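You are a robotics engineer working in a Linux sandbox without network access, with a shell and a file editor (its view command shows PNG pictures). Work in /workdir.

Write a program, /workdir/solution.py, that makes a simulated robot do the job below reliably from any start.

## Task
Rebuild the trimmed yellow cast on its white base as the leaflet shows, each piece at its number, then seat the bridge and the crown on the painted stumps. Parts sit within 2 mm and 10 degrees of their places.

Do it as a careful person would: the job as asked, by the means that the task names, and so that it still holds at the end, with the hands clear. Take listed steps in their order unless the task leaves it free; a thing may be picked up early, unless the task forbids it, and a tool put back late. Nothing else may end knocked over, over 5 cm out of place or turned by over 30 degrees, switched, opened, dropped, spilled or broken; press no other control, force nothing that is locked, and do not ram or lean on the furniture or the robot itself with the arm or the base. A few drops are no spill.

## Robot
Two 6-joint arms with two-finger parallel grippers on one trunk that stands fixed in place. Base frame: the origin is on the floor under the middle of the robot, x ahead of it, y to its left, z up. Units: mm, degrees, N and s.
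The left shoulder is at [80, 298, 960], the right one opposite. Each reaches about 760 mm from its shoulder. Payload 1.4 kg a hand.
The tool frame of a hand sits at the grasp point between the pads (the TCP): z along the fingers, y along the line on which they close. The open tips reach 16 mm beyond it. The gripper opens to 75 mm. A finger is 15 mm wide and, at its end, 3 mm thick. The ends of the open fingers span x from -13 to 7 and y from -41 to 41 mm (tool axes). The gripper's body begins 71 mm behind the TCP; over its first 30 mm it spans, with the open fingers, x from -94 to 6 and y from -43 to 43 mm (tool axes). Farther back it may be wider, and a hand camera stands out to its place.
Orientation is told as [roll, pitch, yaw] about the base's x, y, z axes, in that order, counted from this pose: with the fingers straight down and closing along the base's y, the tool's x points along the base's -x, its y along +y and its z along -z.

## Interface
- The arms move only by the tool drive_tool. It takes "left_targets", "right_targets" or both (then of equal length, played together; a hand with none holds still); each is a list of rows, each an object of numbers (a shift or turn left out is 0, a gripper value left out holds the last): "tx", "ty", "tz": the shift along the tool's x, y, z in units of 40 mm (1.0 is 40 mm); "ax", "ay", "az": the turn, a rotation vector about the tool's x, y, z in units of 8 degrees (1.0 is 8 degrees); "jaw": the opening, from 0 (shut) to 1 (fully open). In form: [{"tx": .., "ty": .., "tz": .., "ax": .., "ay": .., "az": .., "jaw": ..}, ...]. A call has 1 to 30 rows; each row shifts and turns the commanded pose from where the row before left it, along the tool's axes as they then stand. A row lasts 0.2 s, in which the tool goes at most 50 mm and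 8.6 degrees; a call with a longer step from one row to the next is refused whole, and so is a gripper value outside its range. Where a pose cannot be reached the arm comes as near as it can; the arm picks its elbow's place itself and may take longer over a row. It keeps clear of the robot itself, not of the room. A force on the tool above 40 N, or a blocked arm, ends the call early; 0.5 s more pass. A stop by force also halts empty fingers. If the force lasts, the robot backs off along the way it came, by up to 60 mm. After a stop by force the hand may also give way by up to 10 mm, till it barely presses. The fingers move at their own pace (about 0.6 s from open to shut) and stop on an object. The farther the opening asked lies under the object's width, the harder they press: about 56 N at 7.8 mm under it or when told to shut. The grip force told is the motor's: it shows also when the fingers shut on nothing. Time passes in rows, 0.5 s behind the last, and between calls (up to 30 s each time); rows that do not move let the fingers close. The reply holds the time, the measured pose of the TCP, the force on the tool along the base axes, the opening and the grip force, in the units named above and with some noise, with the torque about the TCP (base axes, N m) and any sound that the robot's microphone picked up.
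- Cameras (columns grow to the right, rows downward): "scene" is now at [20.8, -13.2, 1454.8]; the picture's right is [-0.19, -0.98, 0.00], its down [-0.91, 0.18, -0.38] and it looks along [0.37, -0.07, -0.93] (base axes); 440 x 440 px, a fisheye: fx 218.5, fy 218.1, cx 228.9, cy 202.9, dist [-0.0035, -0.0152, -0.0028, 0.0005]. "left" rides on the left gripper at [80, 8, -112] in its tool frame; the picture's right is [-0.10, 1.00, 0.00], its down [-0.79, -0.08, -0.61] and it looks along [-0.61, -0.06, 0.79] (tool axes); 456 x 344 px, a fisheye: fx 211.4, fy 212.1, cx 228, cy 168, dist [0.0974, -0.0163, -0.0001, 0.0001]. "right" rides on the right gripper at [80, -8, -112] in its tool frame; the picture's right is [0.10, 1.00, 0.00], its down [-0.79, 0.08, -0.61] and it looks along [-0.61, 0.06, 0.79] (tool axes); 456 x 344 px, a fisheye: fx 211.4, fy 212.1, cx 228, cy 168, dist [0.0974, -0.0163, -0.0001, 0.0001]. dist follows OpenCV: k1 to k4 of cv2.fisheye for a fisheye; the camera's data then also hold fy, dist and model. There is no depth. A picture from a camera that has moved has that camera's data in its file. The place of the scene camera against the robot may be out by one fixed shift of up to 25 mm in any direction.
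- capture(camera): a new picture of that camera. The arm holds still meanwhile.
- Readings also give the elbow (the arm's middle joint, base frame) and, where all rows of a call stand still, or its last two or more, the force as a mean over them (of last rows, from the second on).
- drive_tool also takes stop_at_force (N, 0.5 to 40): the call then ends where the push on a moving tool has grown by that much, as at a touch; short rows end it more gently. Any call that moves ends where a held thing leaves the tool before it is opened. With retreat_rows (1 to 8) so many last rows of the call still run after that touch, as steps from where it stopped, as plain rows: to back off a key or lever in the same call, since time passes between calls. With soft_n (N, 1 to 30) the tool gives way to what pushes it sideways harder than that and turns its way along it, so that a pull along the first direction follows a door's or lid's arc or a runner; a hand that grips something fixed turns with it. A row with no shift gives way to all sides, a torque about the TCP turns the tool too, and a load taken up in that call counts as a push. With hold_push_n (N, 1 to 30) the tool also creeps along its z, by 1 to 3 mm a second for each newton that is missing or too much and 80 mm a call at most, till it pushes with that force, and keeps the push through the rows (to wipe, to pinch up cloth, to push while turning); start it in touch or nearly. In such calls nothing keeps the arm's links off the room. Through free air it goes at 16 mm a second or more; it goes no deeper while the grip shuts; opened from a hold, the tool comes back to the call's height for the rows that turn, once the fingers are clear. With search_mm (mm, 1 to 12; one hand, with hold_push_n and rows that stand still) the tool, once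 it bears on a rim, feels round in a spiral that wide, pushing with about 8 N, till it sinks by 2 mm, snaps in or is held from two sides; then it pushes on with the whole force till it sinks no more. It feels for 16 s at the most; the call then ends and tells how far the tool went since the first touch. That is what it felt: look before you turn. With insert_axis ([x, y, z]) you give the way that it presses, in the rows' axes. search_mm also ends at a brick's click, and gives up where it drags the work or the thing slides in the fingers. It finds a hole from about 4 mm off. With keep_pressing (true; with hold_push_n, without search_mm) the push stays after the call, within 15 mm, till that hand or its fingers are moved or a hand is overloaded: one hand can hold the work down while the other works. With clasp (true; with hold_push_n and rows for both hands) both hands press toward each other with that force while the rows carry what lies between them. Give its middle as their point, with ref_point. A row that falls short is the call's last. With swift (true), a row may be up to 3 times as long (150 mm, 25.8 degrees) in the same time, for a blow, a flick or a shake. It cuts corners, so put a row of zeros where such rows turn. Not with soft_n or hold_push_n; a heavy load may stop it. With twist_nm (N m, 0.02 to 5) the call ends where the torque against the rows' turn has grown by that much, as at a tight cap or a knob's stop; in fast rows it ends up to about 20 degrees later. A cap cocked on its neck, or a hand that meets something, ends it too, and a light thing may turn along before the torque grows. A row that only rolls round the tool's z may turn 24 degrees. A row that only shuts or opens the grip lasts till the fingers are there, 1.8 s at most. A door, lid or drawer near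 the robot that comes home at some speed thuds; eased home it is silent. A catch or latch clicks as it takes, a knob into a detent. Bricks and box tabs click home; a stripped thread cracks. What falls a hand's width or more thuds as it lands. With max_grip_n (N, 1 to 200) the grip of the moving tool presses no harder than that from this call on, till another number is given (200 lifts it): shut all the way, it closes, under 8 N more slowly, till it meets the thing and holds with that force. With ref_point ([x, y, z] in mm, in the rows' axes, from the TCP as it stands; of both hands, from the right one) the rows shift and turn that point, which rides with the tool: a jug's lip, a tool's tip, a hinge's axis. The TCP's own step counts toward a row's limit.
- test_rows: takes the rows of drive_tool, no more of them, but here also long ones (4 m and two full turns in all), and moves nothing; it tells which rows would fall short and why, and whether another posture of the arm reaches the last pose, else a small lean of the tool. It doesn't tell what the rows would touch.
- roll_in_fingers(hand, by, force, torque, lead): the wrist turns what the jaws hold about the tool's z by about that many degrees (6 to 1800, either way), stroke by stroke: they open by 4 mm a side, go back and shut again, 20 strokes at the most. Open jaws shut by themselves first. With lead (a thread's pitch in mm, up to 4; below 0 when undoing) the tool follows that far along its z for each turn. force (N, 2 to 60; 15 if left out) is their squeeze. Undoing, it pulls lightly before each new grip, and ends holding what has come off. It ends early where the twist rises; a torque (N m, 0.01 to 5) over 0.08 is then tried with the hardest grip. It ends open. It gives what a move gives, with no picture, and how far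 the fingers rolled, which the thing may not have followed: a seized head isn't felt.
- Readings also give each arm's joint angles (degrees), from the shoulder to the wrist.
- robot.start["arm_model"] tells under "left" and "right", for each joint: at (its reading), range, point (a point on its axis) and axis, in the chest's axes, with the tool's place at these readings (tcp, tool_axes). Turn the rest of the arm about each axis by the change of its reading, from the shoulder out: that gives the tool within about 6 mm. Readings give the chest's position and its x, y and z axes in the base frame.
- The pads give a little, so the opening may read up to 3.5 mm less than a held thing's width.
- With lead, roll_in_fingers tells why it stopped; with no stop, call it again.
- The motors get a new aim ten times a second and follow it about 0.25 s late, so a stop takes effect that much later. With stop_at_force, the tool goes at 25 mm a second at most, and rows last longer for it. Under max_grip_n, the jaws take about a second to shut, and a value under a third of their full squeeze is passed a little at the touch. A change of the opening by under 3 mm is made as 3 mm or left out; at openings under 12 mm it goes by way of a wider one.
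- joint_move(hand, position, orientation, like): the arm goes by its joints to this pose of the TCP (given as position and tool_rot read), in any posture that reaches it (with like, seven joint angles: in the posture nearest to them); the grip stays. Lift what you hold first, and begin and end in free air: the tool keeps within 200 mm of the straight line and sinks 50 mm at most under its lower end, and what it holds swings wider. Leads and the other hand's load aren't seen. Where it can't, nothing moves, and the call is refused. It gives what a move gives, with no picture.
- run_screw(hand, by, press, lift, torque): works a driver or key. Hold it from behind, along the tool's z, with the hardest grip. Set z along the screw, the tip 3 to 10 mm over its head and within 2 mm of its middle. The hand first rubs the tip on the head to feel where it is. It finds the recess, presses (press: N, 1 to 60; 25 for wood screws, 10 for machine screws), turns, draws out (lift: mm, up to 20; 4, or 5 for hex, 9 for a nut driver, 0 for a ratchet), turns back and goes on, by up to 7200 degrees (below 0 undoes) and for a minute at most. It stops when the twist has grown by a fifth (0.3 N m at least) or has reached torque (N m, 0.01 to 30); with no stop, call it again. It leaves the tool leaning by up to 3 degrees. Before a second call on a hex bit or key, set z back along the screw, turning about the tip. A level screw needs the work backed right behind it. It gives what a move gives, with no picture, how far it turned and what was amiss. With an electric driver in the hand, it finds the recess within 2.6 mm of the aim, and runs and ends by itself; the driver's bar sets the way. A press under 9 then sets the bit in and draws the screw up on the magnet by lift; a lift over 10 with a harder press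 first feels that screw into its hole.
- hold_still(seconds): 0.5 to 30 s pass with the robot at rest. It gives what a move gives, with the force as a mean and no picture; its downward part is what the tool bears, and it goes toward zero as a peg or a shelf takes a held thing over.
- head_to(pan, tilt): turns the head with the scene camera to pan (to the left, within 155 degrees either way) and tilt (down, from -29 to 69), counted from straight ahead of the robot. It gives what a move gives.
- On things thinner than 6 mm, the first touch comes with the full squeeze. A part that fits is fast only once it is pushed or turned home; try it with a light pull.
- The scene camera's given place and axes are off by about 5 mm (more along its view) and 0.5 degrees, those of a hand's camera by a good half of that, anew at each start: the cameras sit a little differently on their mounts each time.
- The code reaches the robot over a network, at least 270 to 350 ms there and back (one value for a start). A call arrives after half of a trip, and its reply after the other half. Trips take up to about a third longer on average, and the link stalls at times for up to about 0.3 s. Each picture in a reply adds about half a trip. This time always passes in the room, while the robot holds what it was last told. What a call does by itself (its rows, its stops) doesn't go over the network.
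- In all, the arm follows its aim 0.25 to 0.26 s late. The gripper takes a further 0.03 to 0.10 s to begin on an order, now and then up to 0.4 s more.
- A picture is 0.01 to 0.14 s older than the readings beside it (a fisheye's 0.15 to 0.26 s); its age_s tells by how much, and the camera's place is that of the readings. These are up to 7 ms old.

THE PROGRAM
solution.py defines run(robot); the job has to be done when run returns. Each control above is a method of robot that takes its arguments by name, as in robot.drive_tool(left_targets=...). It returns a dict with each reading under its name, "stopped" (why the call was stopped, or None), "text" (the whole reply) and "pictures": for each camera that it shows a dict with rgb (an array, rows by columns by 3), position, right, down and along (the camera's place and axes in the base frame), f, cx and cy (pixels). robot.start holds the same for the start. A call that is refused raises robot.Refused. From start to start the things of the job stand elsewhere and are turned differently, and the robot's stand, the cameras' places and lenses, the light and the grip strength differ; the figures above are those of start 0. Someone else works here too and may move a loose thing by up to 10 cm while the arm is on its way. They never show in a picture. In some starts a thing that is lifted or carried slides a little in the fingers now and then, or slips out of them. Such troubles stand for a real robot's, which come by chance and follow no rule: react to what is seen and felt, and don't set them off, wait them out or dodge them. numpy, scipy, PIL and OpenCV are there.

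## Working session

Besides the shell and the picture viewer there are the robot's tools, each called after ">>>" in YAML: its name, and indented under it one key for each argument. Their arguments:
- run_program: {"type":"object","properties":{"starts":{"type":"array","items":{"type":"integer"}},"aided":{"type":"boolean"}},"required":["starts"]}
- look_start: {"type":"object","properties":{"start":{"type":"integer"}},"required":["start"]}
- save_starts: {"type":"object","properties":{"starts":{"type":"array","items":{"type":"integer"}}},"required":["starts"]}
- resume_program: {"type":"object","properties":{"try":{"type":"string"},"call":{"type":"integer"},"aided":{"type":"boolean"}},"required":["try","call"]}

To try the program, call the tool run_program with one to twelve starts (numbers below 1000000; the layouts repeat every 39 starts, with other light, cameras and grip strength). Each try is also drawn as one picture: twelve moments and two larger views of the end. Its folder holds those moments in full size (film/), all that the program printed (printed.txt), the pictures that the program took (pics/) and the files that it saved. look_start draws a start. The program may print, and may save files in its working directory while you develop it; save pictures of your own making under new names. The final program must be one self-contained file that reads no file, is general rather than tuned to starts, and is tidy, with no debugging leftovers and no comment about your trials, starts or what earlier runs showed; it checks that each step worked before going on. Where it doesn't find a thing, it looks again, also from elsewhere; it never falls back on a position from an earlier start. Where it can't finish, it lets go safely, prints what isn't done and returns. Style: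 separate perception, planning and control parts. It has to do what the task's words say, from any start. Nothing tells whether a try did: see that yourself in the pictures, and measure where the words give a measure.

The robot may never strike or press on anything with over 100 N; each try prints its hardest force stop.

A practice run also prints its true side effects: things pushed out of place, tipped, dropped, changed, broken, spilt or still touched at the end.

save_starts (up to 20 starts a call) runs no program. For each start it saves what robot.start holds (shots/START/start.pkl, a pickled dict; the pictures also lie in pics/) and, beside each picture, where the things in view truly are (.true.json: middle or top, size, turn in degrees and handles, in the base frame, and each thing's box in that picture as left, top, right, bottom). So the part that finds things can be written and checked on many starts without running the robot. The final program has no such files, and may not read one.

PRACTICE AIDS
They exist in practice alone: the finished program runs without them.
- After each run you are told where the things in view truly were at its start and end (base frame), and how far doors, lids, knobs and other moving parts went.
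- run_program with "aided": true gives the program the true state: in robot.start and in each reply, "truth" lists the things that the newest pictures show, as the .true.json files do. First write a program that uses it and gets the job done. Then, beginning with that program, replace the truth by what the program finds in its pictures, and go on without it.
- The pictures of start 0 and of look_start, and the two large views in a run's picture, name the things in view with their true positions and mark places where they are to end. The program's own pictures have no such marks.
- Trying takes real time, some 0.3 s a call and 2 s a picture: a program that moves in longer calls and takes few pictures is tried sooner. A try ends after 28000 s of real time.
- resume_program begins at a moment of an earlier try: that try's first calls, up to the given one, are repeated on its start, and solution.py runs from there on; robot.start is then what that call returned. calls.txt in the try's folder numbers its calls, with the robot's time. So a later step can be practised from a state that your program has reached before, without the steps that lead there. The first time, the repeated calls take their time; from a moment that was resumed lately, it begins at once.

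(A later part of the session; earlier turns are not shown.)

View /workdir/dev/a.png

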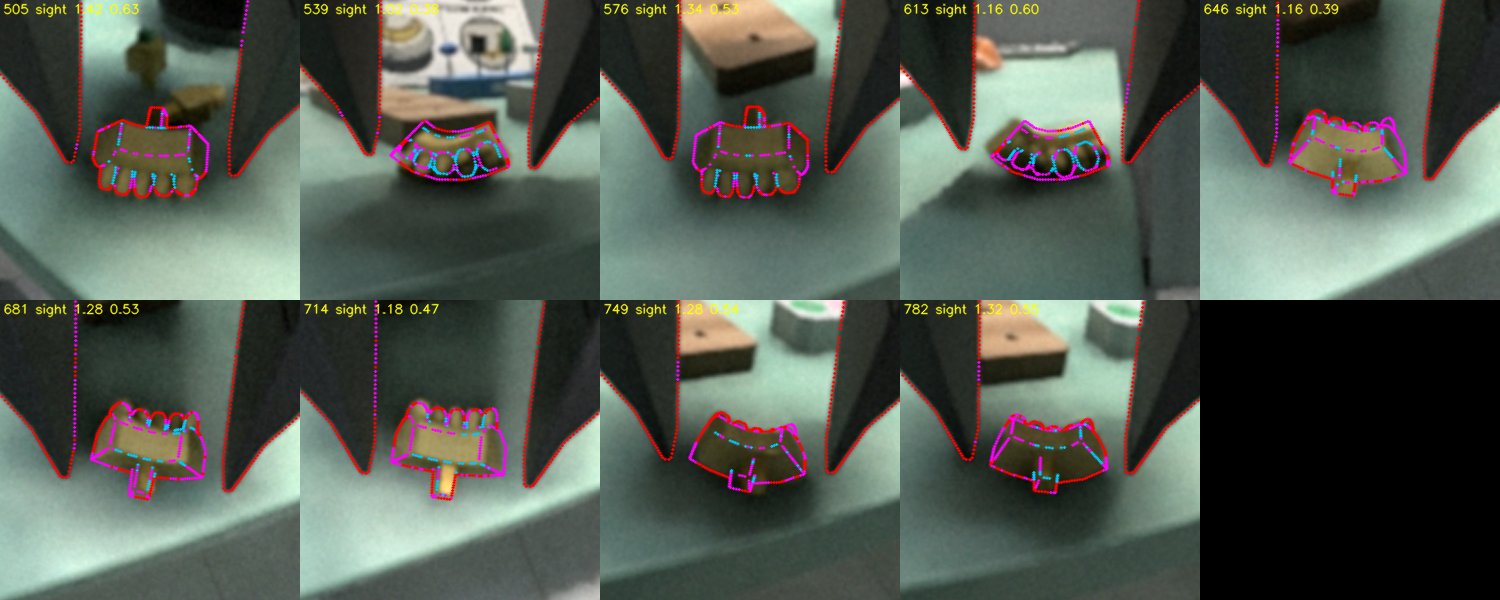

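```bash
cd /workdir && ls && wc -l src/*.py && cat dev/harness.py dev/exp_run.py dev/mk.py dev/env.py
```

```text
dev
pics
runs
shots
solution.py
src
start0
   178 src/00_geometry.py
    83 src/10_kinematics.py
   250 src/20_models.py
   269 src/30_tracking.py
    94 src/35_finding.py
    91 src/40_calibration.py
   325 src/45_survey.py
    73 src/47_following.py
   118 src/50_room.py
    99 src/55_routes.py
   365 src/57_grips.py
   207 src/60_arm.py
   276 src/70_job.py
   390 src/75_handling.py
   153 src/80_run.py
  2971 total


import pickle, sys, types, base64, zlib, time, traceback
np.set_printoptions(suppress=True, precision=2, linewidth=200)
PROXY=None; LOG=[]
def get_proxy(): return PROXY
class Proxy:
    def __init__(self, robot):
        global PROXY
        self.r=robot; self.n=0; self.start=robot.start; self.Refused=robot.Refused; PROXY=self; self.last=robot.start
        m=types.ModuleType(__name__); m.__dict__.update(globals()); sys.modules[__name__]=m
    def __reduce__(self): return (get_proxy,())
    def __getattr__(self,name):
        if name.startswith('__'): raise AttributeError(name)
        def call(**k):
            self.n+=1; self.last=getattr(self.r,name)(**k); return self.last
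        return call
def checkpoint(name,*state):
    pickle.dump((PROXY.n,pickle.dumps(state)),open('ck_%s.pkl'%name,'wb')); say('CK',name)
def restore():
    n,s=pickle.loads(zlib.decompress(base64.b64decode(CK))); PROXY.n=n; return pickle.loads(s)
def note(**k): LOG.append(dict(k,call=PROXY.n))
def save_log(): pickle.dump(LOG,open('log.pkl','wb'))
def snap(arm,**k):
    p=arm.look(); note(kind='pic',hand=arm.hand,camera=p.camera,joints=p.joints,tool=arm.tool,opening=arm.opening,**k); return p
def _by_name(name): return [p for p in PARTS if p.name==name][0]
Part.__reduce__=lambda self:(_by_name,(self.name,))

def fmt(c): return (np.asarray(c)*[1,1,1,57.3,57.3,57.3]).round(1)
def say(*a): open('say.txt','a').write(' '.join([str(PROXY.n)]+[re.sub(r' +',' ',str(x)).replace('[ ','[').replace(' ]',']') for x in a])+'\n')
import re
def shot(arm,view,what,parts,**k):
    p=view.picture; note(kind='shot',what=what,hand=arm.hand,rgb=cv2.imencode('.png',np.uint8(np.clip(p.rgb,0,255)))[1],camera=view.camera,opening=arm.opening,tool=arm.tool,joints=arm.joints,parts=parts,focal=p.focal,centre=p.centre,dist=p.distortion,truth=PROXY.last.get('truth'),**k)
TROUBLES=[]
def budget():
    TROUBLES.append(1)
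    if len(TROUBLES)>=LIMIT: raise RuntimeError('too many troubles')
LIMIT=14
def run(robot):
    robot=Proxy(robot); t0=time.process_time()
    try:
        if CK:
            w,=restore(); w.cast_in_doubt=getattr(w,'cast_in_doubt',False)
        else:
            w=Job(robot); w.get_ready(); checkpoint('0',w)
            say([(p.name[:3],round(float(f.score),1),round(lean(f.pose)),'R'*int(f.racked)) for p,f in w.room.loose.items() if f.score<1.05 or lean(f.pose)>1], len(w.room.loose))
        w.assemble()
        w.leave(); print('DONE')
    except Exception: print(traceback.format_exc()[-400:])
    finally: save_log(); say('cpu',round(time.process_time()-t0),'t',robot.last.get('time'))
import sys,glob,base64,zlib,ast,pickle
s=''.join(open(f).read() for f in sorted(glob.glob('/workdir/src/*.py')))
if len(sys.argv)>1: s+=open('/workdir/dev/harness.py').read()
else: s=''.join(l for l in s.splitlines(True) if not l.rstrip().endswith('#DEV'))
ck=None
for a in sys.argv[1:]:
    if a.endswith('.pkl'):
        b=open(a,'rb').read(); ck=base64.b64encode(zlib.compress(b)).decode(); print('resume at call',pickle.loads(b)[0])
    else: s+='\n'+open(a).read()
if len(sys.argv)>1: s+='\nCK=%r\n'%ck
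ast.parse(s); open('/workdir/solution.py','w').write(s); print(s.count('\n'),'lines')
import glob,pickle,json,sys,time
for _f in sorted(glob.glob('/workdir/src/*.py')): exec(compile(open(_f).read(),_f,'exec'))
np.set_printoptions(suppress=True,precision=2,linewidth=200)
def loadpic(f,white=(1,1,1)):
    d=json.load(open(f[:-4]+'.json')); d['rgb']=cv2.imread(f)[...,::-1]
    return Picture(d,white)
def things(s):
    th={}
    for c in ['scene','left','right']:
        for t in json.load(open(f'/workdir/shots/{s}/pics/000_{c}.true.json'))['things']: th[t['name']]=t
    return th
def draw(view,bodies,size=360,half=None,rot=True,text='',ticks=True,centre=None):
    pic=view.picture
    uv=pic.pixels(apply(inverse(view.camera)@bodies[0][1],bodies[0][0].corners))
    c=(uv.min(0)+uv.max(0))/2 if centre is None else np.array(centre,float); half=half or max(14,np.ptp(uv,axis=0).max()*0.62); k=size/2/half; sg=-1 if rot else 1
    g=(np.arange(size)-size/2+.5)/k*sg
    im=pic.sample(np.stack(np.meshgrid(g+c[0],g+c[1]),-1),interpolation=cv2.INTER_CUBIC)
    im=np.clip(im*235/max(1,np.percentile(im,99.5)),0,255).astype(np.uint8)[...,::-1].copy()
    to=lambda p:tuple(np.int32(((p-c)*k*sg+size/2-.5)*16))
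    for sh,T in bodies:
        e=Edges(view,sh,T,2)
        if not len(e.index): continue
        gap,sure,tot=e.misses(T,0.8)
        for p,n,gp,t,f in zip(e.pixels,e.normal,gap,tot,e.faint):
            col=(255,0,255) if t<0.2 else (255,200,0) if f else (0,0,255)
            cv2.circle(im,to(p),14,col,-1,cv2.LINE_AA,4)
            if t>0.2 and ticks: cv2.line(im,to(p),to(p+n*gp*3),(0,255,0),1,cv2.LINE_AA,4)
    cv2.putText(im,text,(3,13),0,.42,(0,255,255),1,cv2.LINE_AA)
    return im
def sheet(ims,cols,out='/workdir/dev/a.png'):
    ims=list(ims)
    while len(ims)%cols: ims.append(np.zeros_like(ims[0]))
    cv2.imwrite(out,np.vstack([np.hstack(ims[i:i+cols]) for i in range(0,len(ims),cols)]))
sys.modules['<run_path>']=sys.modules['__main__']
def get_proxy(): return None
def loadck(f): return pickle.loads(pickle.load(open(f,'rb'))[1])
def loadlog(d):
    L=pickle.load(open(d+'/log.pkl','rb'))
    for e in L:
        if e.get('kind')=='pic':
            fs=sorted(glob.glob(d+'/pics/*_%s.png'%e['hand'])); e['dir']=d
    return L
def logpic(e):
    d=json.load(open('/workdir/shots/0/pics/000_left.json')); d['rgb']=e['rgb']; p=Picture(d); p.camera=e['camera']; p.joints=e['joints']; p.opening=e['opening']; return p
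def whole(p,scale=1):
    return cv2.resize(np.uint8(np.clip(p.rgb,0,255))[::-1,::-1,::-1],None,fx=scale,fy=scale,interpolation=cv2.INTER_AREA)

def note(**k): pass
def _by_name(name): return [p for p in PARTS if p.name==name][0]
def say(*a): pass
def shot(*a,**k): pass
def fmt(c): return (np.asarray(c)*[1,1,1,57.3,57.3,57.3]).round(1)
def budget(): pass
```

```bash
cd /workdir && cat src/57_grips.py
```

```text
# ======================================================================================
# Planning: how to grip a part, and where to put it down for another grip.
# ======================================================================================

PICK_PLAY, RELEASE_PLAY = 14.0, 9.0


@dataclass
class Grips:
    """Ways to hold a part: the tool's poses in the part's frame, the widths held, and how poor each grip is."""
    poses: np.ndarray
    widths: np.ndarray
    costs: np.ndarray
    rough: bool = False

    def __getitem__(self, index):
        return Grips(self.poses[index], self.widths[index], self.costs[index], self.rough)


def grips_across(part, frame):
    """The grips that close along the y axis of a frame on the part, rated by how the pads bear."""
    step, half, far = 0.5, 90, 1e5
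    x, z = np.meshgrid(*[np.arange(-half, half + 1) * step] * 2, indexing="ij")
    faces = []
    for side in (1, -1):
        eye = apply(frame, (0, side * far, 0))
        distance, _ = part.shape.cast(eye, unit(apply(frame, np.c_[x.ravel(), 0 * x.ravel(), z.ravel()]) - eye))
        faces.append(np.maximum(far - distance, -99).reshape(x.shape).astype(np.float32))
    pad = np.array([(u, v) for v in np.arange(15.5, -4, -1.2) for u in np.arange(5.7, v - 21.7, -1.2)])
    places = np.stack(np.meshgrid(*[np.arange(-10, 10.1, 1.0)] * 2, indexing="ij"), -1)
    found = []
    for angle, flip in itertools.product(np.arange(-180, 180, 7.5), (0, 180)):
        axes = turn("y", angle) @ turn("z", flip) @ FINGERS_DOWN
        points = places[:, :, None] + (pad - PAD_MIDDLE[::2]) @ axes[:3:2, :3:2].T
        cells = np.round(points / step).astype(int) + half
        heights = np.array([face[cells[..., 0], cells[..., 1]] for face in faces])
        tops = heights.max(-1)
        bearing = np.clip(1 - (tops[..., None] - heights) / 0.9, 0, 1) * (heights > -99)
        bearing /= bearing.sum(-1, keepdims=True) + 1e-9
        centres = bearing @ pad
        spreads = (np.einsum("sijp,pa,pb->sijab", bearing, pad, pad, optimize=True) - centres[..., None] * centres[..., None, :]).mean(0)
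        apart = (centres[0] - centres[1])[..., None]
        skew = (apart * np.linalg.solve(spreads + 0.5 * np.eye(2), apart)).sum((-1, -2))
        size = np.maximum(np.linalg.det(spreads), 0) ** 0.25
        cliff = tops.sum(0) - ndimage.minimum_filter(tops.sum(0), 5, mode="nearest")
        quality = (size + ndimage.minimum_filter(size, 3)) / 2 * np.exp(-1.2 * skew - 0.4 * np.clip(cliff - 0.5, 0, 3))
        passes = (np.max(faces, (1, 2))[:, None, None] - tops).max(0) < PICK_PLAY / 3
        for i, j in np.argwhere((quality > 0.5) & passes):
            tool = frame @ shift(places[i, j, 0], (tops[0, i, j] - tops[1, i, j]) / 2, places[i, j, 1]) @ axes @ shift(*-PAD_MIDDLE)
            u, v = centres[:, i, j].mean(0)
            found.append((tool, tops[:, i, j].sum(), quality[i, j], apply(tool, (u, 0, v))))
    return found


def tip_heights(tools, widths):
    """The height of the lowest point of the open fingers."""
    return carried(tools, PAD_CORNERS)[..., 2].min(-1) - np.abs(tools[..., 2, 1]) * (widths + PICK_PLAY + 6) / 2


def fair_grips(tools, widths, floor):
    """Which tool poses come from above, close about level and keep the fingers over a floor."""
    return (tip_heights(tools, widths) > floor + 0.3) & (tools[:, 2, 2] < -0.55) & (np.abs(tools[:, 2, 1]) < 0.5)


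def beside_neighbour(part, tools, widths):
    """Which grips keep the fingers off the piece that was seated last while a piece goes in."""
    other = PIECES[max(PIECES.index(part) - 1, 0)] if part in PIECES else part
    if other is part:
        return np.ones(len(tools), bool)
    points = finger_points(0.0)
    points = points[points[:, 2] > 0]
    points = points + (widths[:, None, None] - 1) / 2 * np.repeat([[0, -1, 0], [0, 1, 0]], len(points) // 2, 0)
    return other.shape.distance(carried(inverse(other.seat) @ part.seat @ lifted(tools, 0.55 * part.entry), points)).min(1) > 1.3


@functools.lru_cache(maxsize=None)
def grips_of(part):
    """The fair grips of a part: across the arch, along it and, on a wide part, over its height."""
    body = shift(0, 0, 5)
    turns = [turn("z", yaw) for yaw in ((0, 45, 90, 135) if part is CROWN else (0, 90))]
    if part.wide:
        x, y, _ = part.hull[part.hull[:, 0].argmax()] - part.hull[part.hull[:, 0].argmin()]
        turns = [turn("z", yaw) for yaw in (-16, -8, 0, 8, 16, 90 + np.degrees(np.arctan2(y, x)))] + [turn("x", 90)]
    poses, widths, quality, contacts = map(np.array, zip(*(grip for axes in turns for grip in grips_across(part, body @ axes))))
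    fair = [fair_grips(pose @ poses, widths, 0.0) for pose in [shift(0, 0, -0.27 * part.entry), shift(0, 0, 0.3 * part.foot)] + part.rests]
    fair += [fair_grips(pose @ poses, widths, -1.2) for pose in (part.rests[1:] + part.leans if part.leans else part.rests[1:3])]
    usual = quality[fair[0] & (poses[:, 2, 2] < -0.9) & (np.abs(poses[:, 1, 1]) > 0.9)].max()
    costs = 2.0 * np.maximum(np.log(usual / quality), -0.05) + 0.07 * np.linalg.norm(contacts - body[:3, 3], axis=1)
    costs += 3 * np.abs(poses[:, 0, 1] * poses[:, 1, 1]) * (part is CROWN)
    fair.append(fair[0] & (costs < 2.5))
    fair[-1][fair[-1]] = beside_neighbour(part, poses[fair[-1]], widths[fair[-1]])
    classes = np.unique(poses[:, :3, :3].round(2).reshape(-1, 9), axis=0, return_inverse=True)[1].ravel()
    keep = np.zeros(len(costs), bool)
    for first, second in itertools.combinations_with_replacement(fair, 2):
        order = np.array([k for k in np.lexsort((costs, classes)) if first[k] and second[k] and costs[k] < 2.5], int)
        keep[order[np.arange(len(order)) - np.searchsorted(classes[order], classes[order]) < 4]] = True
    return Grips(poses, widths, costs)[keep]


def rough_grips(find, floor):
    """Grips from all sides that merely pinch a part where it lies, and may turn it as they close."""
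    points, centre = apply(find.pose, find.part.shape.points), apply(find.pose, centre_of_mass(find.part.shape))
    tools = upright_tool(*(a.ravel() for a in np.meshgrid(np.arange(0, 360, 10), np.arange(-48, 37, 7), np.arange(-24, 25, 8))))
    across = (points - centre) @ tools[:, :3, 1].T
    widths = np.ptp(across, axis=0)
    tools[:, :3, 3] = centre + tools[:, :3, 1] * (across.max(0) - widths / 2)[:, None] - tools[:, :3, :3] @ PAD_MIDDLE
    tools = lifted(tools, np.maximum(floor + 0.6 - tip_heights(tools, widths), 0))
    x, y, z = np.moveaxis(np.einsum("npi,nij->npj", points - tools[:, None, :3, 3], tools[:, :3, :3]), -1, 0)
    on_pad = (z < 14) & (z > -8) & (x < 4.5) & (x > z - 20)
    contacts = []
    for side in (1, -1):
        height = np.where(on_pad, side * y, -99)
        bearing = np.clip(height - height.max(1, keepdims=True) + 1.2, 0, 1)
        contacts.append(np.stack([(bearing * axis).sum(1) / bearing.sum(1) for axis in (x, y, z)], -1))
    span = contacts[0] - contacts[1]
    skew = np.hypot(span[:, 0], span[:, 2]) / np.maximum(span[:, 1], 0.1)
    costs = 2 * skew + 0.05 * widths + 0.15 * np.maximum(on_pad.mean(1).max() / (on_pad.mean(1) + 0.01), 1) + 2 * np.abs(tools[:, 2, 1])
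    return Grips(inverse(find.pose) @ tools, widths, costs, True)[(span[:, 1] > 4) & (skew < 0.7)]


def view_costs(tools):
    """How poorly the camera tells where a part is on the bench: it should not look along it."""
    eyes = unit(carried(tools, camera_mount("left")[None, :3, 3] * [1, 0, 1])[:, 0] - carried(tools, PAD_MIDDLE[None])[:, 0])
    return np.float32(6 * np.maximum(0.55 - eyes[:, 2], 0))


def lowest_seen(part, pose, floor):
    """A point near the lower end of what shows of a part."""
    return np.r_[apply(pose, part.middle)[:2], max(floor, apply(pose, part.hull)[:, 2].min()) + 3]


def hover_rise(tools, part, pose):
    """How far over its grips of a lying or standing part the open hand is clear of it."""
    return apply(pose, part.hull)[:, 2].max() + 15 - carried(tools, PAD_CORNERS)[..., 2].min(-1)


def lifted(tools, rise):
    tools = np.array(tools)
    tools[..., 2, 3] += rise
    return tools


def squared(held, grip):
    """A part's pose in the tool's frame as flat pads leave it: off the grip that was meant only along them."""
    pad = shift(*PAD_MIDDLE)
    slip = to_twist(inverse(pad) @ held @ grip @ pad) * [1, 0, 1, 0, 1, 0]
    return pad @ from_twist(slip) @ inverse(grip @ pad)


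def poised(part, rest):
    """The pose to let a part go at. A curved piece overhangs its peg inward, and would rock over from a lean outward."""
    return rest @ turn("x", -2.0 * (part.wide and part in PIECES and lean(rest) < 1))


def landing_beside(part, seated):
    """A place in the frame of a part's seat where it lands flat, clear of the hole and of its neighbours."""
    if part not in PIECES:
        return np.array([0.0, -2.8])
    index, across = PIECES.index(part), np.zeros(3)
    for other, end, way in zip((index - 1, index + 1), ENDS[index], (1, -1)):
        if 0 <= other < len(PIECES) and PIECES[other] in seated:
            across += way * (inverse(part.seat) @ arch_pose(end))[:3, 0]
    return (3.0 * across + [0, -3.0, 0])[:2]


def toll(lack, give):
    """The cost of going beyond a bound, by a lack of at most some give."""
    return np.where(lack < give, 2.0 * np.maximum(lack, 0), np.inf)


def reach_costs(calibrations, tools, rises, give=0.0):
    """The strain on the arms at tool poses and at some heights over them."""
    costs = np.zeros((len(calibrations),) + tools.shape[:-2])
    for cost, calibration in zip(costs, calibrations):
        for rise in rises:
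            joints = calibration.joints_for(lifted(tools, rise))
            margin = calibration.kinematics.margin(joints)
            strain = 0.06 * np.maximum(11 - margin, 0) + 0.12 * np.maximum(44 - joints[..., 2], 0) + np.abs(joints[..., 4] - 90) / 150
            cost[...] = np.maximum(cost, strain + toll((3 - margin) / 2, give))
    return costs


def add_crowding(room, part, costs, tools, openings, least, wanted, give=0.0):
    """Adds the cost of the room that the hand lacks to those of the costs that are finite."""
    live = np.flatnonzero(np.isfinite(costs).any(0))
    for opening in np.unique(np.round(openings[live] * 2)):
        some = live[np.round(openings[live] * 2) == opening]
        body, tips = room.clearance(tools[some], opening / 2, part)
        lack = 0.04 * np.maximum(16 - body, 0) + 0.3 * np.maximum(wanted - tips, 0)
        costs[:, some] += lack + toll(np.maximum((7 - body) / 3, 2 * (least - tips)), give)


class Planner:
    """Finds the grip that takes a part to its seat, if need be by way of the bench and further grips.

    Costs come as arrays with a row for each arm and a column for each grip.
    """

    STAGE_COST, ROUGH_COST, SEAT_HOVER, GIVE = 3.0, 6.0, 33.0, 1.4

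    def __init__(self, part, room, calibrations, shunned=(), give=0.0):
        self.part, self.room, self.calibrations, self.grips = part, room, calibrations, grips_of(part)
        self.shunned, self.give = shunned, give
        self.own = self.own_costs(self.grips)
        self.finish = self.seat_costs(self.grips)
        self.stages, self.table, self.checked = [], np.zeros((0,) + self.own.shape), []
        self.dimness = None
        self.unused_rests = [part.rests[:1], part.leans + part.rests[1:]]

    def own_costs(self, grips):
        """The costs of the grips themselves; they grow with each time that a like one was taken."""
        costs = np.tile(grips.costs, (len(self.calibrations), 1))
        for arm, grip in self.shunned:
            costs[arm] += np.clip(np.einsum("nij,ij->n", grips.poses[:, :3, :3], grip[:3, :3]) - 2.5, 0, 0.4) * 2.5
        return costs

    def start_costs(self, grips, find, floor):
        return self.own_costs(grips) + self.rest_costs(grips, find.pose, floor) + view_costs(find.pose @ grips.poses)

    def seat_costs(self, grips, give=0.0):
        """The costs of seating the part; a grip that has been taken already is allowed some give."""
        part, seat, give = self.part, self.room.base @ self.part.seat, max(give, self.give)
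        tools, hover = seat @ grips.poses, self.SEAT_HOVER + part.foot - part.seat[2, 3]
        sight = unit(carried(grips.poses, self.calibrations[0].mount[None, :3, 3] * [1, 0, 1])[:, 0])
        slant, tilt = np.degrees(np.arccos(np.clip([sight[:, 2], -grips.poses[:, 2, 2]], -1, 1)))
        low = carried(tools, PAD_CORNERS)[..., 2].min(-1) - self.room.base[2, 3]
        costs = (reach_costs(self.calibrations, tools, (0, hover), give) + 0.012 * tilt
                 + 0.05 * np.maximum(np.abs(slant - 36) - 18, 0) + 0.2 * np.maximum(3 - low, 0))
        costs[:, (tilt > 55 + 3 * give) | (slant > 76 + 3 * give) | (low < -0.32 * part.entry - give)] = np.inf
        entered, deep = (lifted(tools, np.maximum(share * part.entry + 0.7 * give, 1 - low)) for share in (0.55, 0.3))
        add_crowding(self.room, part, costs, entered, grips.widths - 1, 0.2, 2.0, give)
        add_crowding(self.room, part, costs, deep, grips.widths - 1, -3.0, 0.5, give)
        add_crowding(self.room, part, costs, deep, grips.widths + RELEASE_PLAY, 0.5, 1.5, give)
        add_crowding(self.room, part, costs, lifted(tools, hover), grips.widths, 3, 0, give)
        return costs

    def rest_costs(self, grips, pose, floor, thorough=True):
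        """The costs of gripping the part, or letting it go, where it rests at a pose."""
        tools, give = pose @ grips.poses, max(self.GIVE, self.give)
        costs = np.full((len(self.calibrations), len(tools)), np.inf)
        tips, fair = tip_heights(tools, grips.widths) - floor, fair_grips(tools, grips.widths, floor - give)
        body = np.zeros(len(tools))
        body[fair] = carried(tools[fair], HAND_CORNERS)[..., 2].min(-1) - BENCH
        fair &= body > 7 - 3 * give
        rise = hover_rise(tools[fair], self.part, pose)
        costs[:, fair] = (reach_costs(self.calibrations, tools[fair], (0, rise) if thorough else (rise,), give)
                          + 0.6 * (1 + tools[fair, 2, 2]) + toll(0.3 - tips[fair], np.inf)
                          + (0 if thorough else toll((7 - body[fair]) / 3, np.inf)))
        if thorough:
            openings = grips.widths + PICK_PLAY
            for opening, least, wanted in ((openings, 0.5, 3), (grips.widths - 1, 0.0, 0)):
                add_crowding(self.room, self.part, costs, lifted(tools, np.maximum(4 - tips, 0)), opening, least, wanted, give)
            add_crowding(self.room, self.part, costs, lifted(tools, 30), openings, 3, 0, give)
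            live, foot = np.isfinite(costs).any(0), lowest_seen(self.part, pose, floor)
            for rise in (0, 25):
                eyes = (lifted(tools[live], rise) @ self.calibrations[0].mount)[:, :3, 3]
                costs[:, live] += 0.3 * self.room.hidden(foot, eyes, self.part)
        return costs

    def add_stages(self, rests, near):
        """Adds the poses of those rests on clear spots of the bench to the places for a change of grip."""
        room_left = ndimage.distance_transform_edt(self.room.open_bench) * CELL
        for find in self.room.loose.values():
            if find.part is not self.part:
                room_left = np.minimum(room_left, np.linalg.norm(GRID[..., :2] - find.middle[:2], axis=2) - 15)
        reach = np.min([np.linalg.norm((GRID - c.kinematics.root)[..., :2], axis=2) for c in self.calibrations], 0)
        merit = np.minimum(room_left, 60) - 0.15 * np.maximum(reach - 420, 0) - 0.3 * np.maximum(290 - GRID[..., 0], 0)
        merit[room_left < 24] = -np.inf
        for _ in range(9):
            cell = np.unravel_index(merit.argmax(), merit.shape)
            if not np.isfinite(merit[cell]):
                break
            spot = GRID[cell]
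            merit[np.linalg.norm(GRID - spot, axis=2) < 55] = -np.inf
            way = np.linalg.norm(spot - near) + np.linalg.norm(spot - self.room.base[:3, 3])
            cost = self.STAGE_COST + way / 1000 + 0.01 * max(50 - room_left[cell], 0)
            self.stages += [(shift(*spot) @ turn("z", yaw) @ rest, cost + 0.02 * rank ** 2 + 1.5 * (lean(rest) > 135 or 15 < lean(rest) < 80))
                            for rank, rest in enumerate(rests) for yaw in range(0, 360, 20)]
        rows = [np.float32(self.rest_costs(self.grips, pose, BENCH, False)) for pose, _ in self.stages[len(self.table):]]
        self.table = np.array(list(self.table) + rows, np.float32).reshape((-1,) + self.own.shape)
        self.checked += [False] * len(rows)
        self.dimness = np.array([view_costs(pose @ self.grips.poses) for pose, _ in self.stages])[:, None]

    def values(self):
        """What is left to pay from each stage on, and from each grip on."""
        fees, value, onward = np.array([cost for _, cost in self.stages]), self.finish, np.zeros(0)
        for _ in range(4 if self.stages else 0):
            onward = fees + (self.table + self.dimness + np.float32(self.own + value)).min((1, 2))
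            value = np.minimum(self.finish, (self.table + np.float32(onward)[:, None, None]).min(0))
        return onward, value

    def solve(self, near, choose):
        """The first step of the cheapest plan; choose gives that step, its cost, and the stage that it leads to."""
        while True:
            for _ in range(40):
                onward, value = self.values()
                step, cost, stage = choose(onward, value)
                if not np.isfinite(cost) or stage is None or self.checked[stage]:
                    break
                self.table[stage], self.checked[stage] = self.rest_costs(self.grips, self.stages[stage][0], BENCH), True
            if cost < (np.inf if self.stages or not self.unused_rests else self.STAGE_COST + 1):
                return step
            if not self.unused_rests:
                raise NoGrip("no grip takes the %s to its seat" % self.part.name)
            self.add_stages(self.unused_rests.pop(0), near)

    def first_grip(self, find):
        """The arm's index and the grip for a part where it was found; a rough one, if no other leads to the seat."""
        floor = self.room.base[2, 3] if find.floor is None else find.floor
        start = self.start_costs(self.grips, find, floor)

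        def choose(onward, value):
            arm, grip = np.unravel_index((start + value).argmin(), start.shape)
            staged = value[arm, grip] < self.finish[arm, grip]
            return (arm, self.grips[grip]), (start + value)[arm, grip], (self.table[:, arm, grip] + onward).argmin() if staged else None

        if not np.isfinite(self.finish).any():
            raise NoGrip("no grip takes the %s to its seat" % self.part.name)
        if find.sure and start.min() < self.ROUGH_COST:
            with contextlib.suppress(NoGrip):
                return self.solve(find.middle, choose)
        rough = rough_grips(find, floor)
        costs = self.start_costs(rough, find, floor)
        if not np.isfinite(costs).any():
            return self.solve(find.middle, choose)
        arm, grip = np.unravel_index(costs.argmin(), costs.shape)
        return arm, rough[grip]

    def destination(self, arm, held, width, near, must_stage=False, up=None):
        """Where to put down a part that an arm holds, or None if it can go to its seat.

        If up is given, that direction of the part has to point up.
        """
        grip = Grips(inverse(held)[None], np.array([width]), np.zeros(1))
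        direct = np.inf if must_stage else self.seat_costs(grip, self.GIVE)[arm, 0]
        if np.isfinite(direct) and (not self.stages or direct < self.STAGE_COST + 1):
            return None
        if up is not None:
            up = max((rest[2, :3] for rest in self.part.rests), key=lambda axis: axis @ up)

        def choose(onward, _):
            best = (None, direct, None)
            for stage in np.argsort(onward):
                if onward[stage] >= best[1]:
                    break
                pose = self.stages[stage][0]
                if up is not None and pose[2, :3] @ up < 0.999:
                    continue
                if onward[stage] + self.rest_costs(grip, pose, BENCH, False)[arm, 0] < best[1]:
                    cost = onward[stage] + self.rest_costs(grip, pose, BENCH, True)[arm, 0]
                    best = min(best, (pose, cost, stage), key=lambda item: item[1])
            return best

        return self.solve(near, choose)

    def resting_place(self, arm, held, width):
        """Any pose at which an arm can put down the part that it holds."""
        grip = Grips(inverse(held)[None], np.array([width]), np.zeros(1))
        self.add_stages(self.part.rests, self.room.base[:3, 3])
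        for pose, _ in sorted(self.stages, key=lambda stage: stage[1]):
            if np.isfinite(self.rest_costs(grip, pose, BENCH)[arm, 0]):
                return pose
        raise NoGrip("there is no place to put the %s down" % self.part.name)
```

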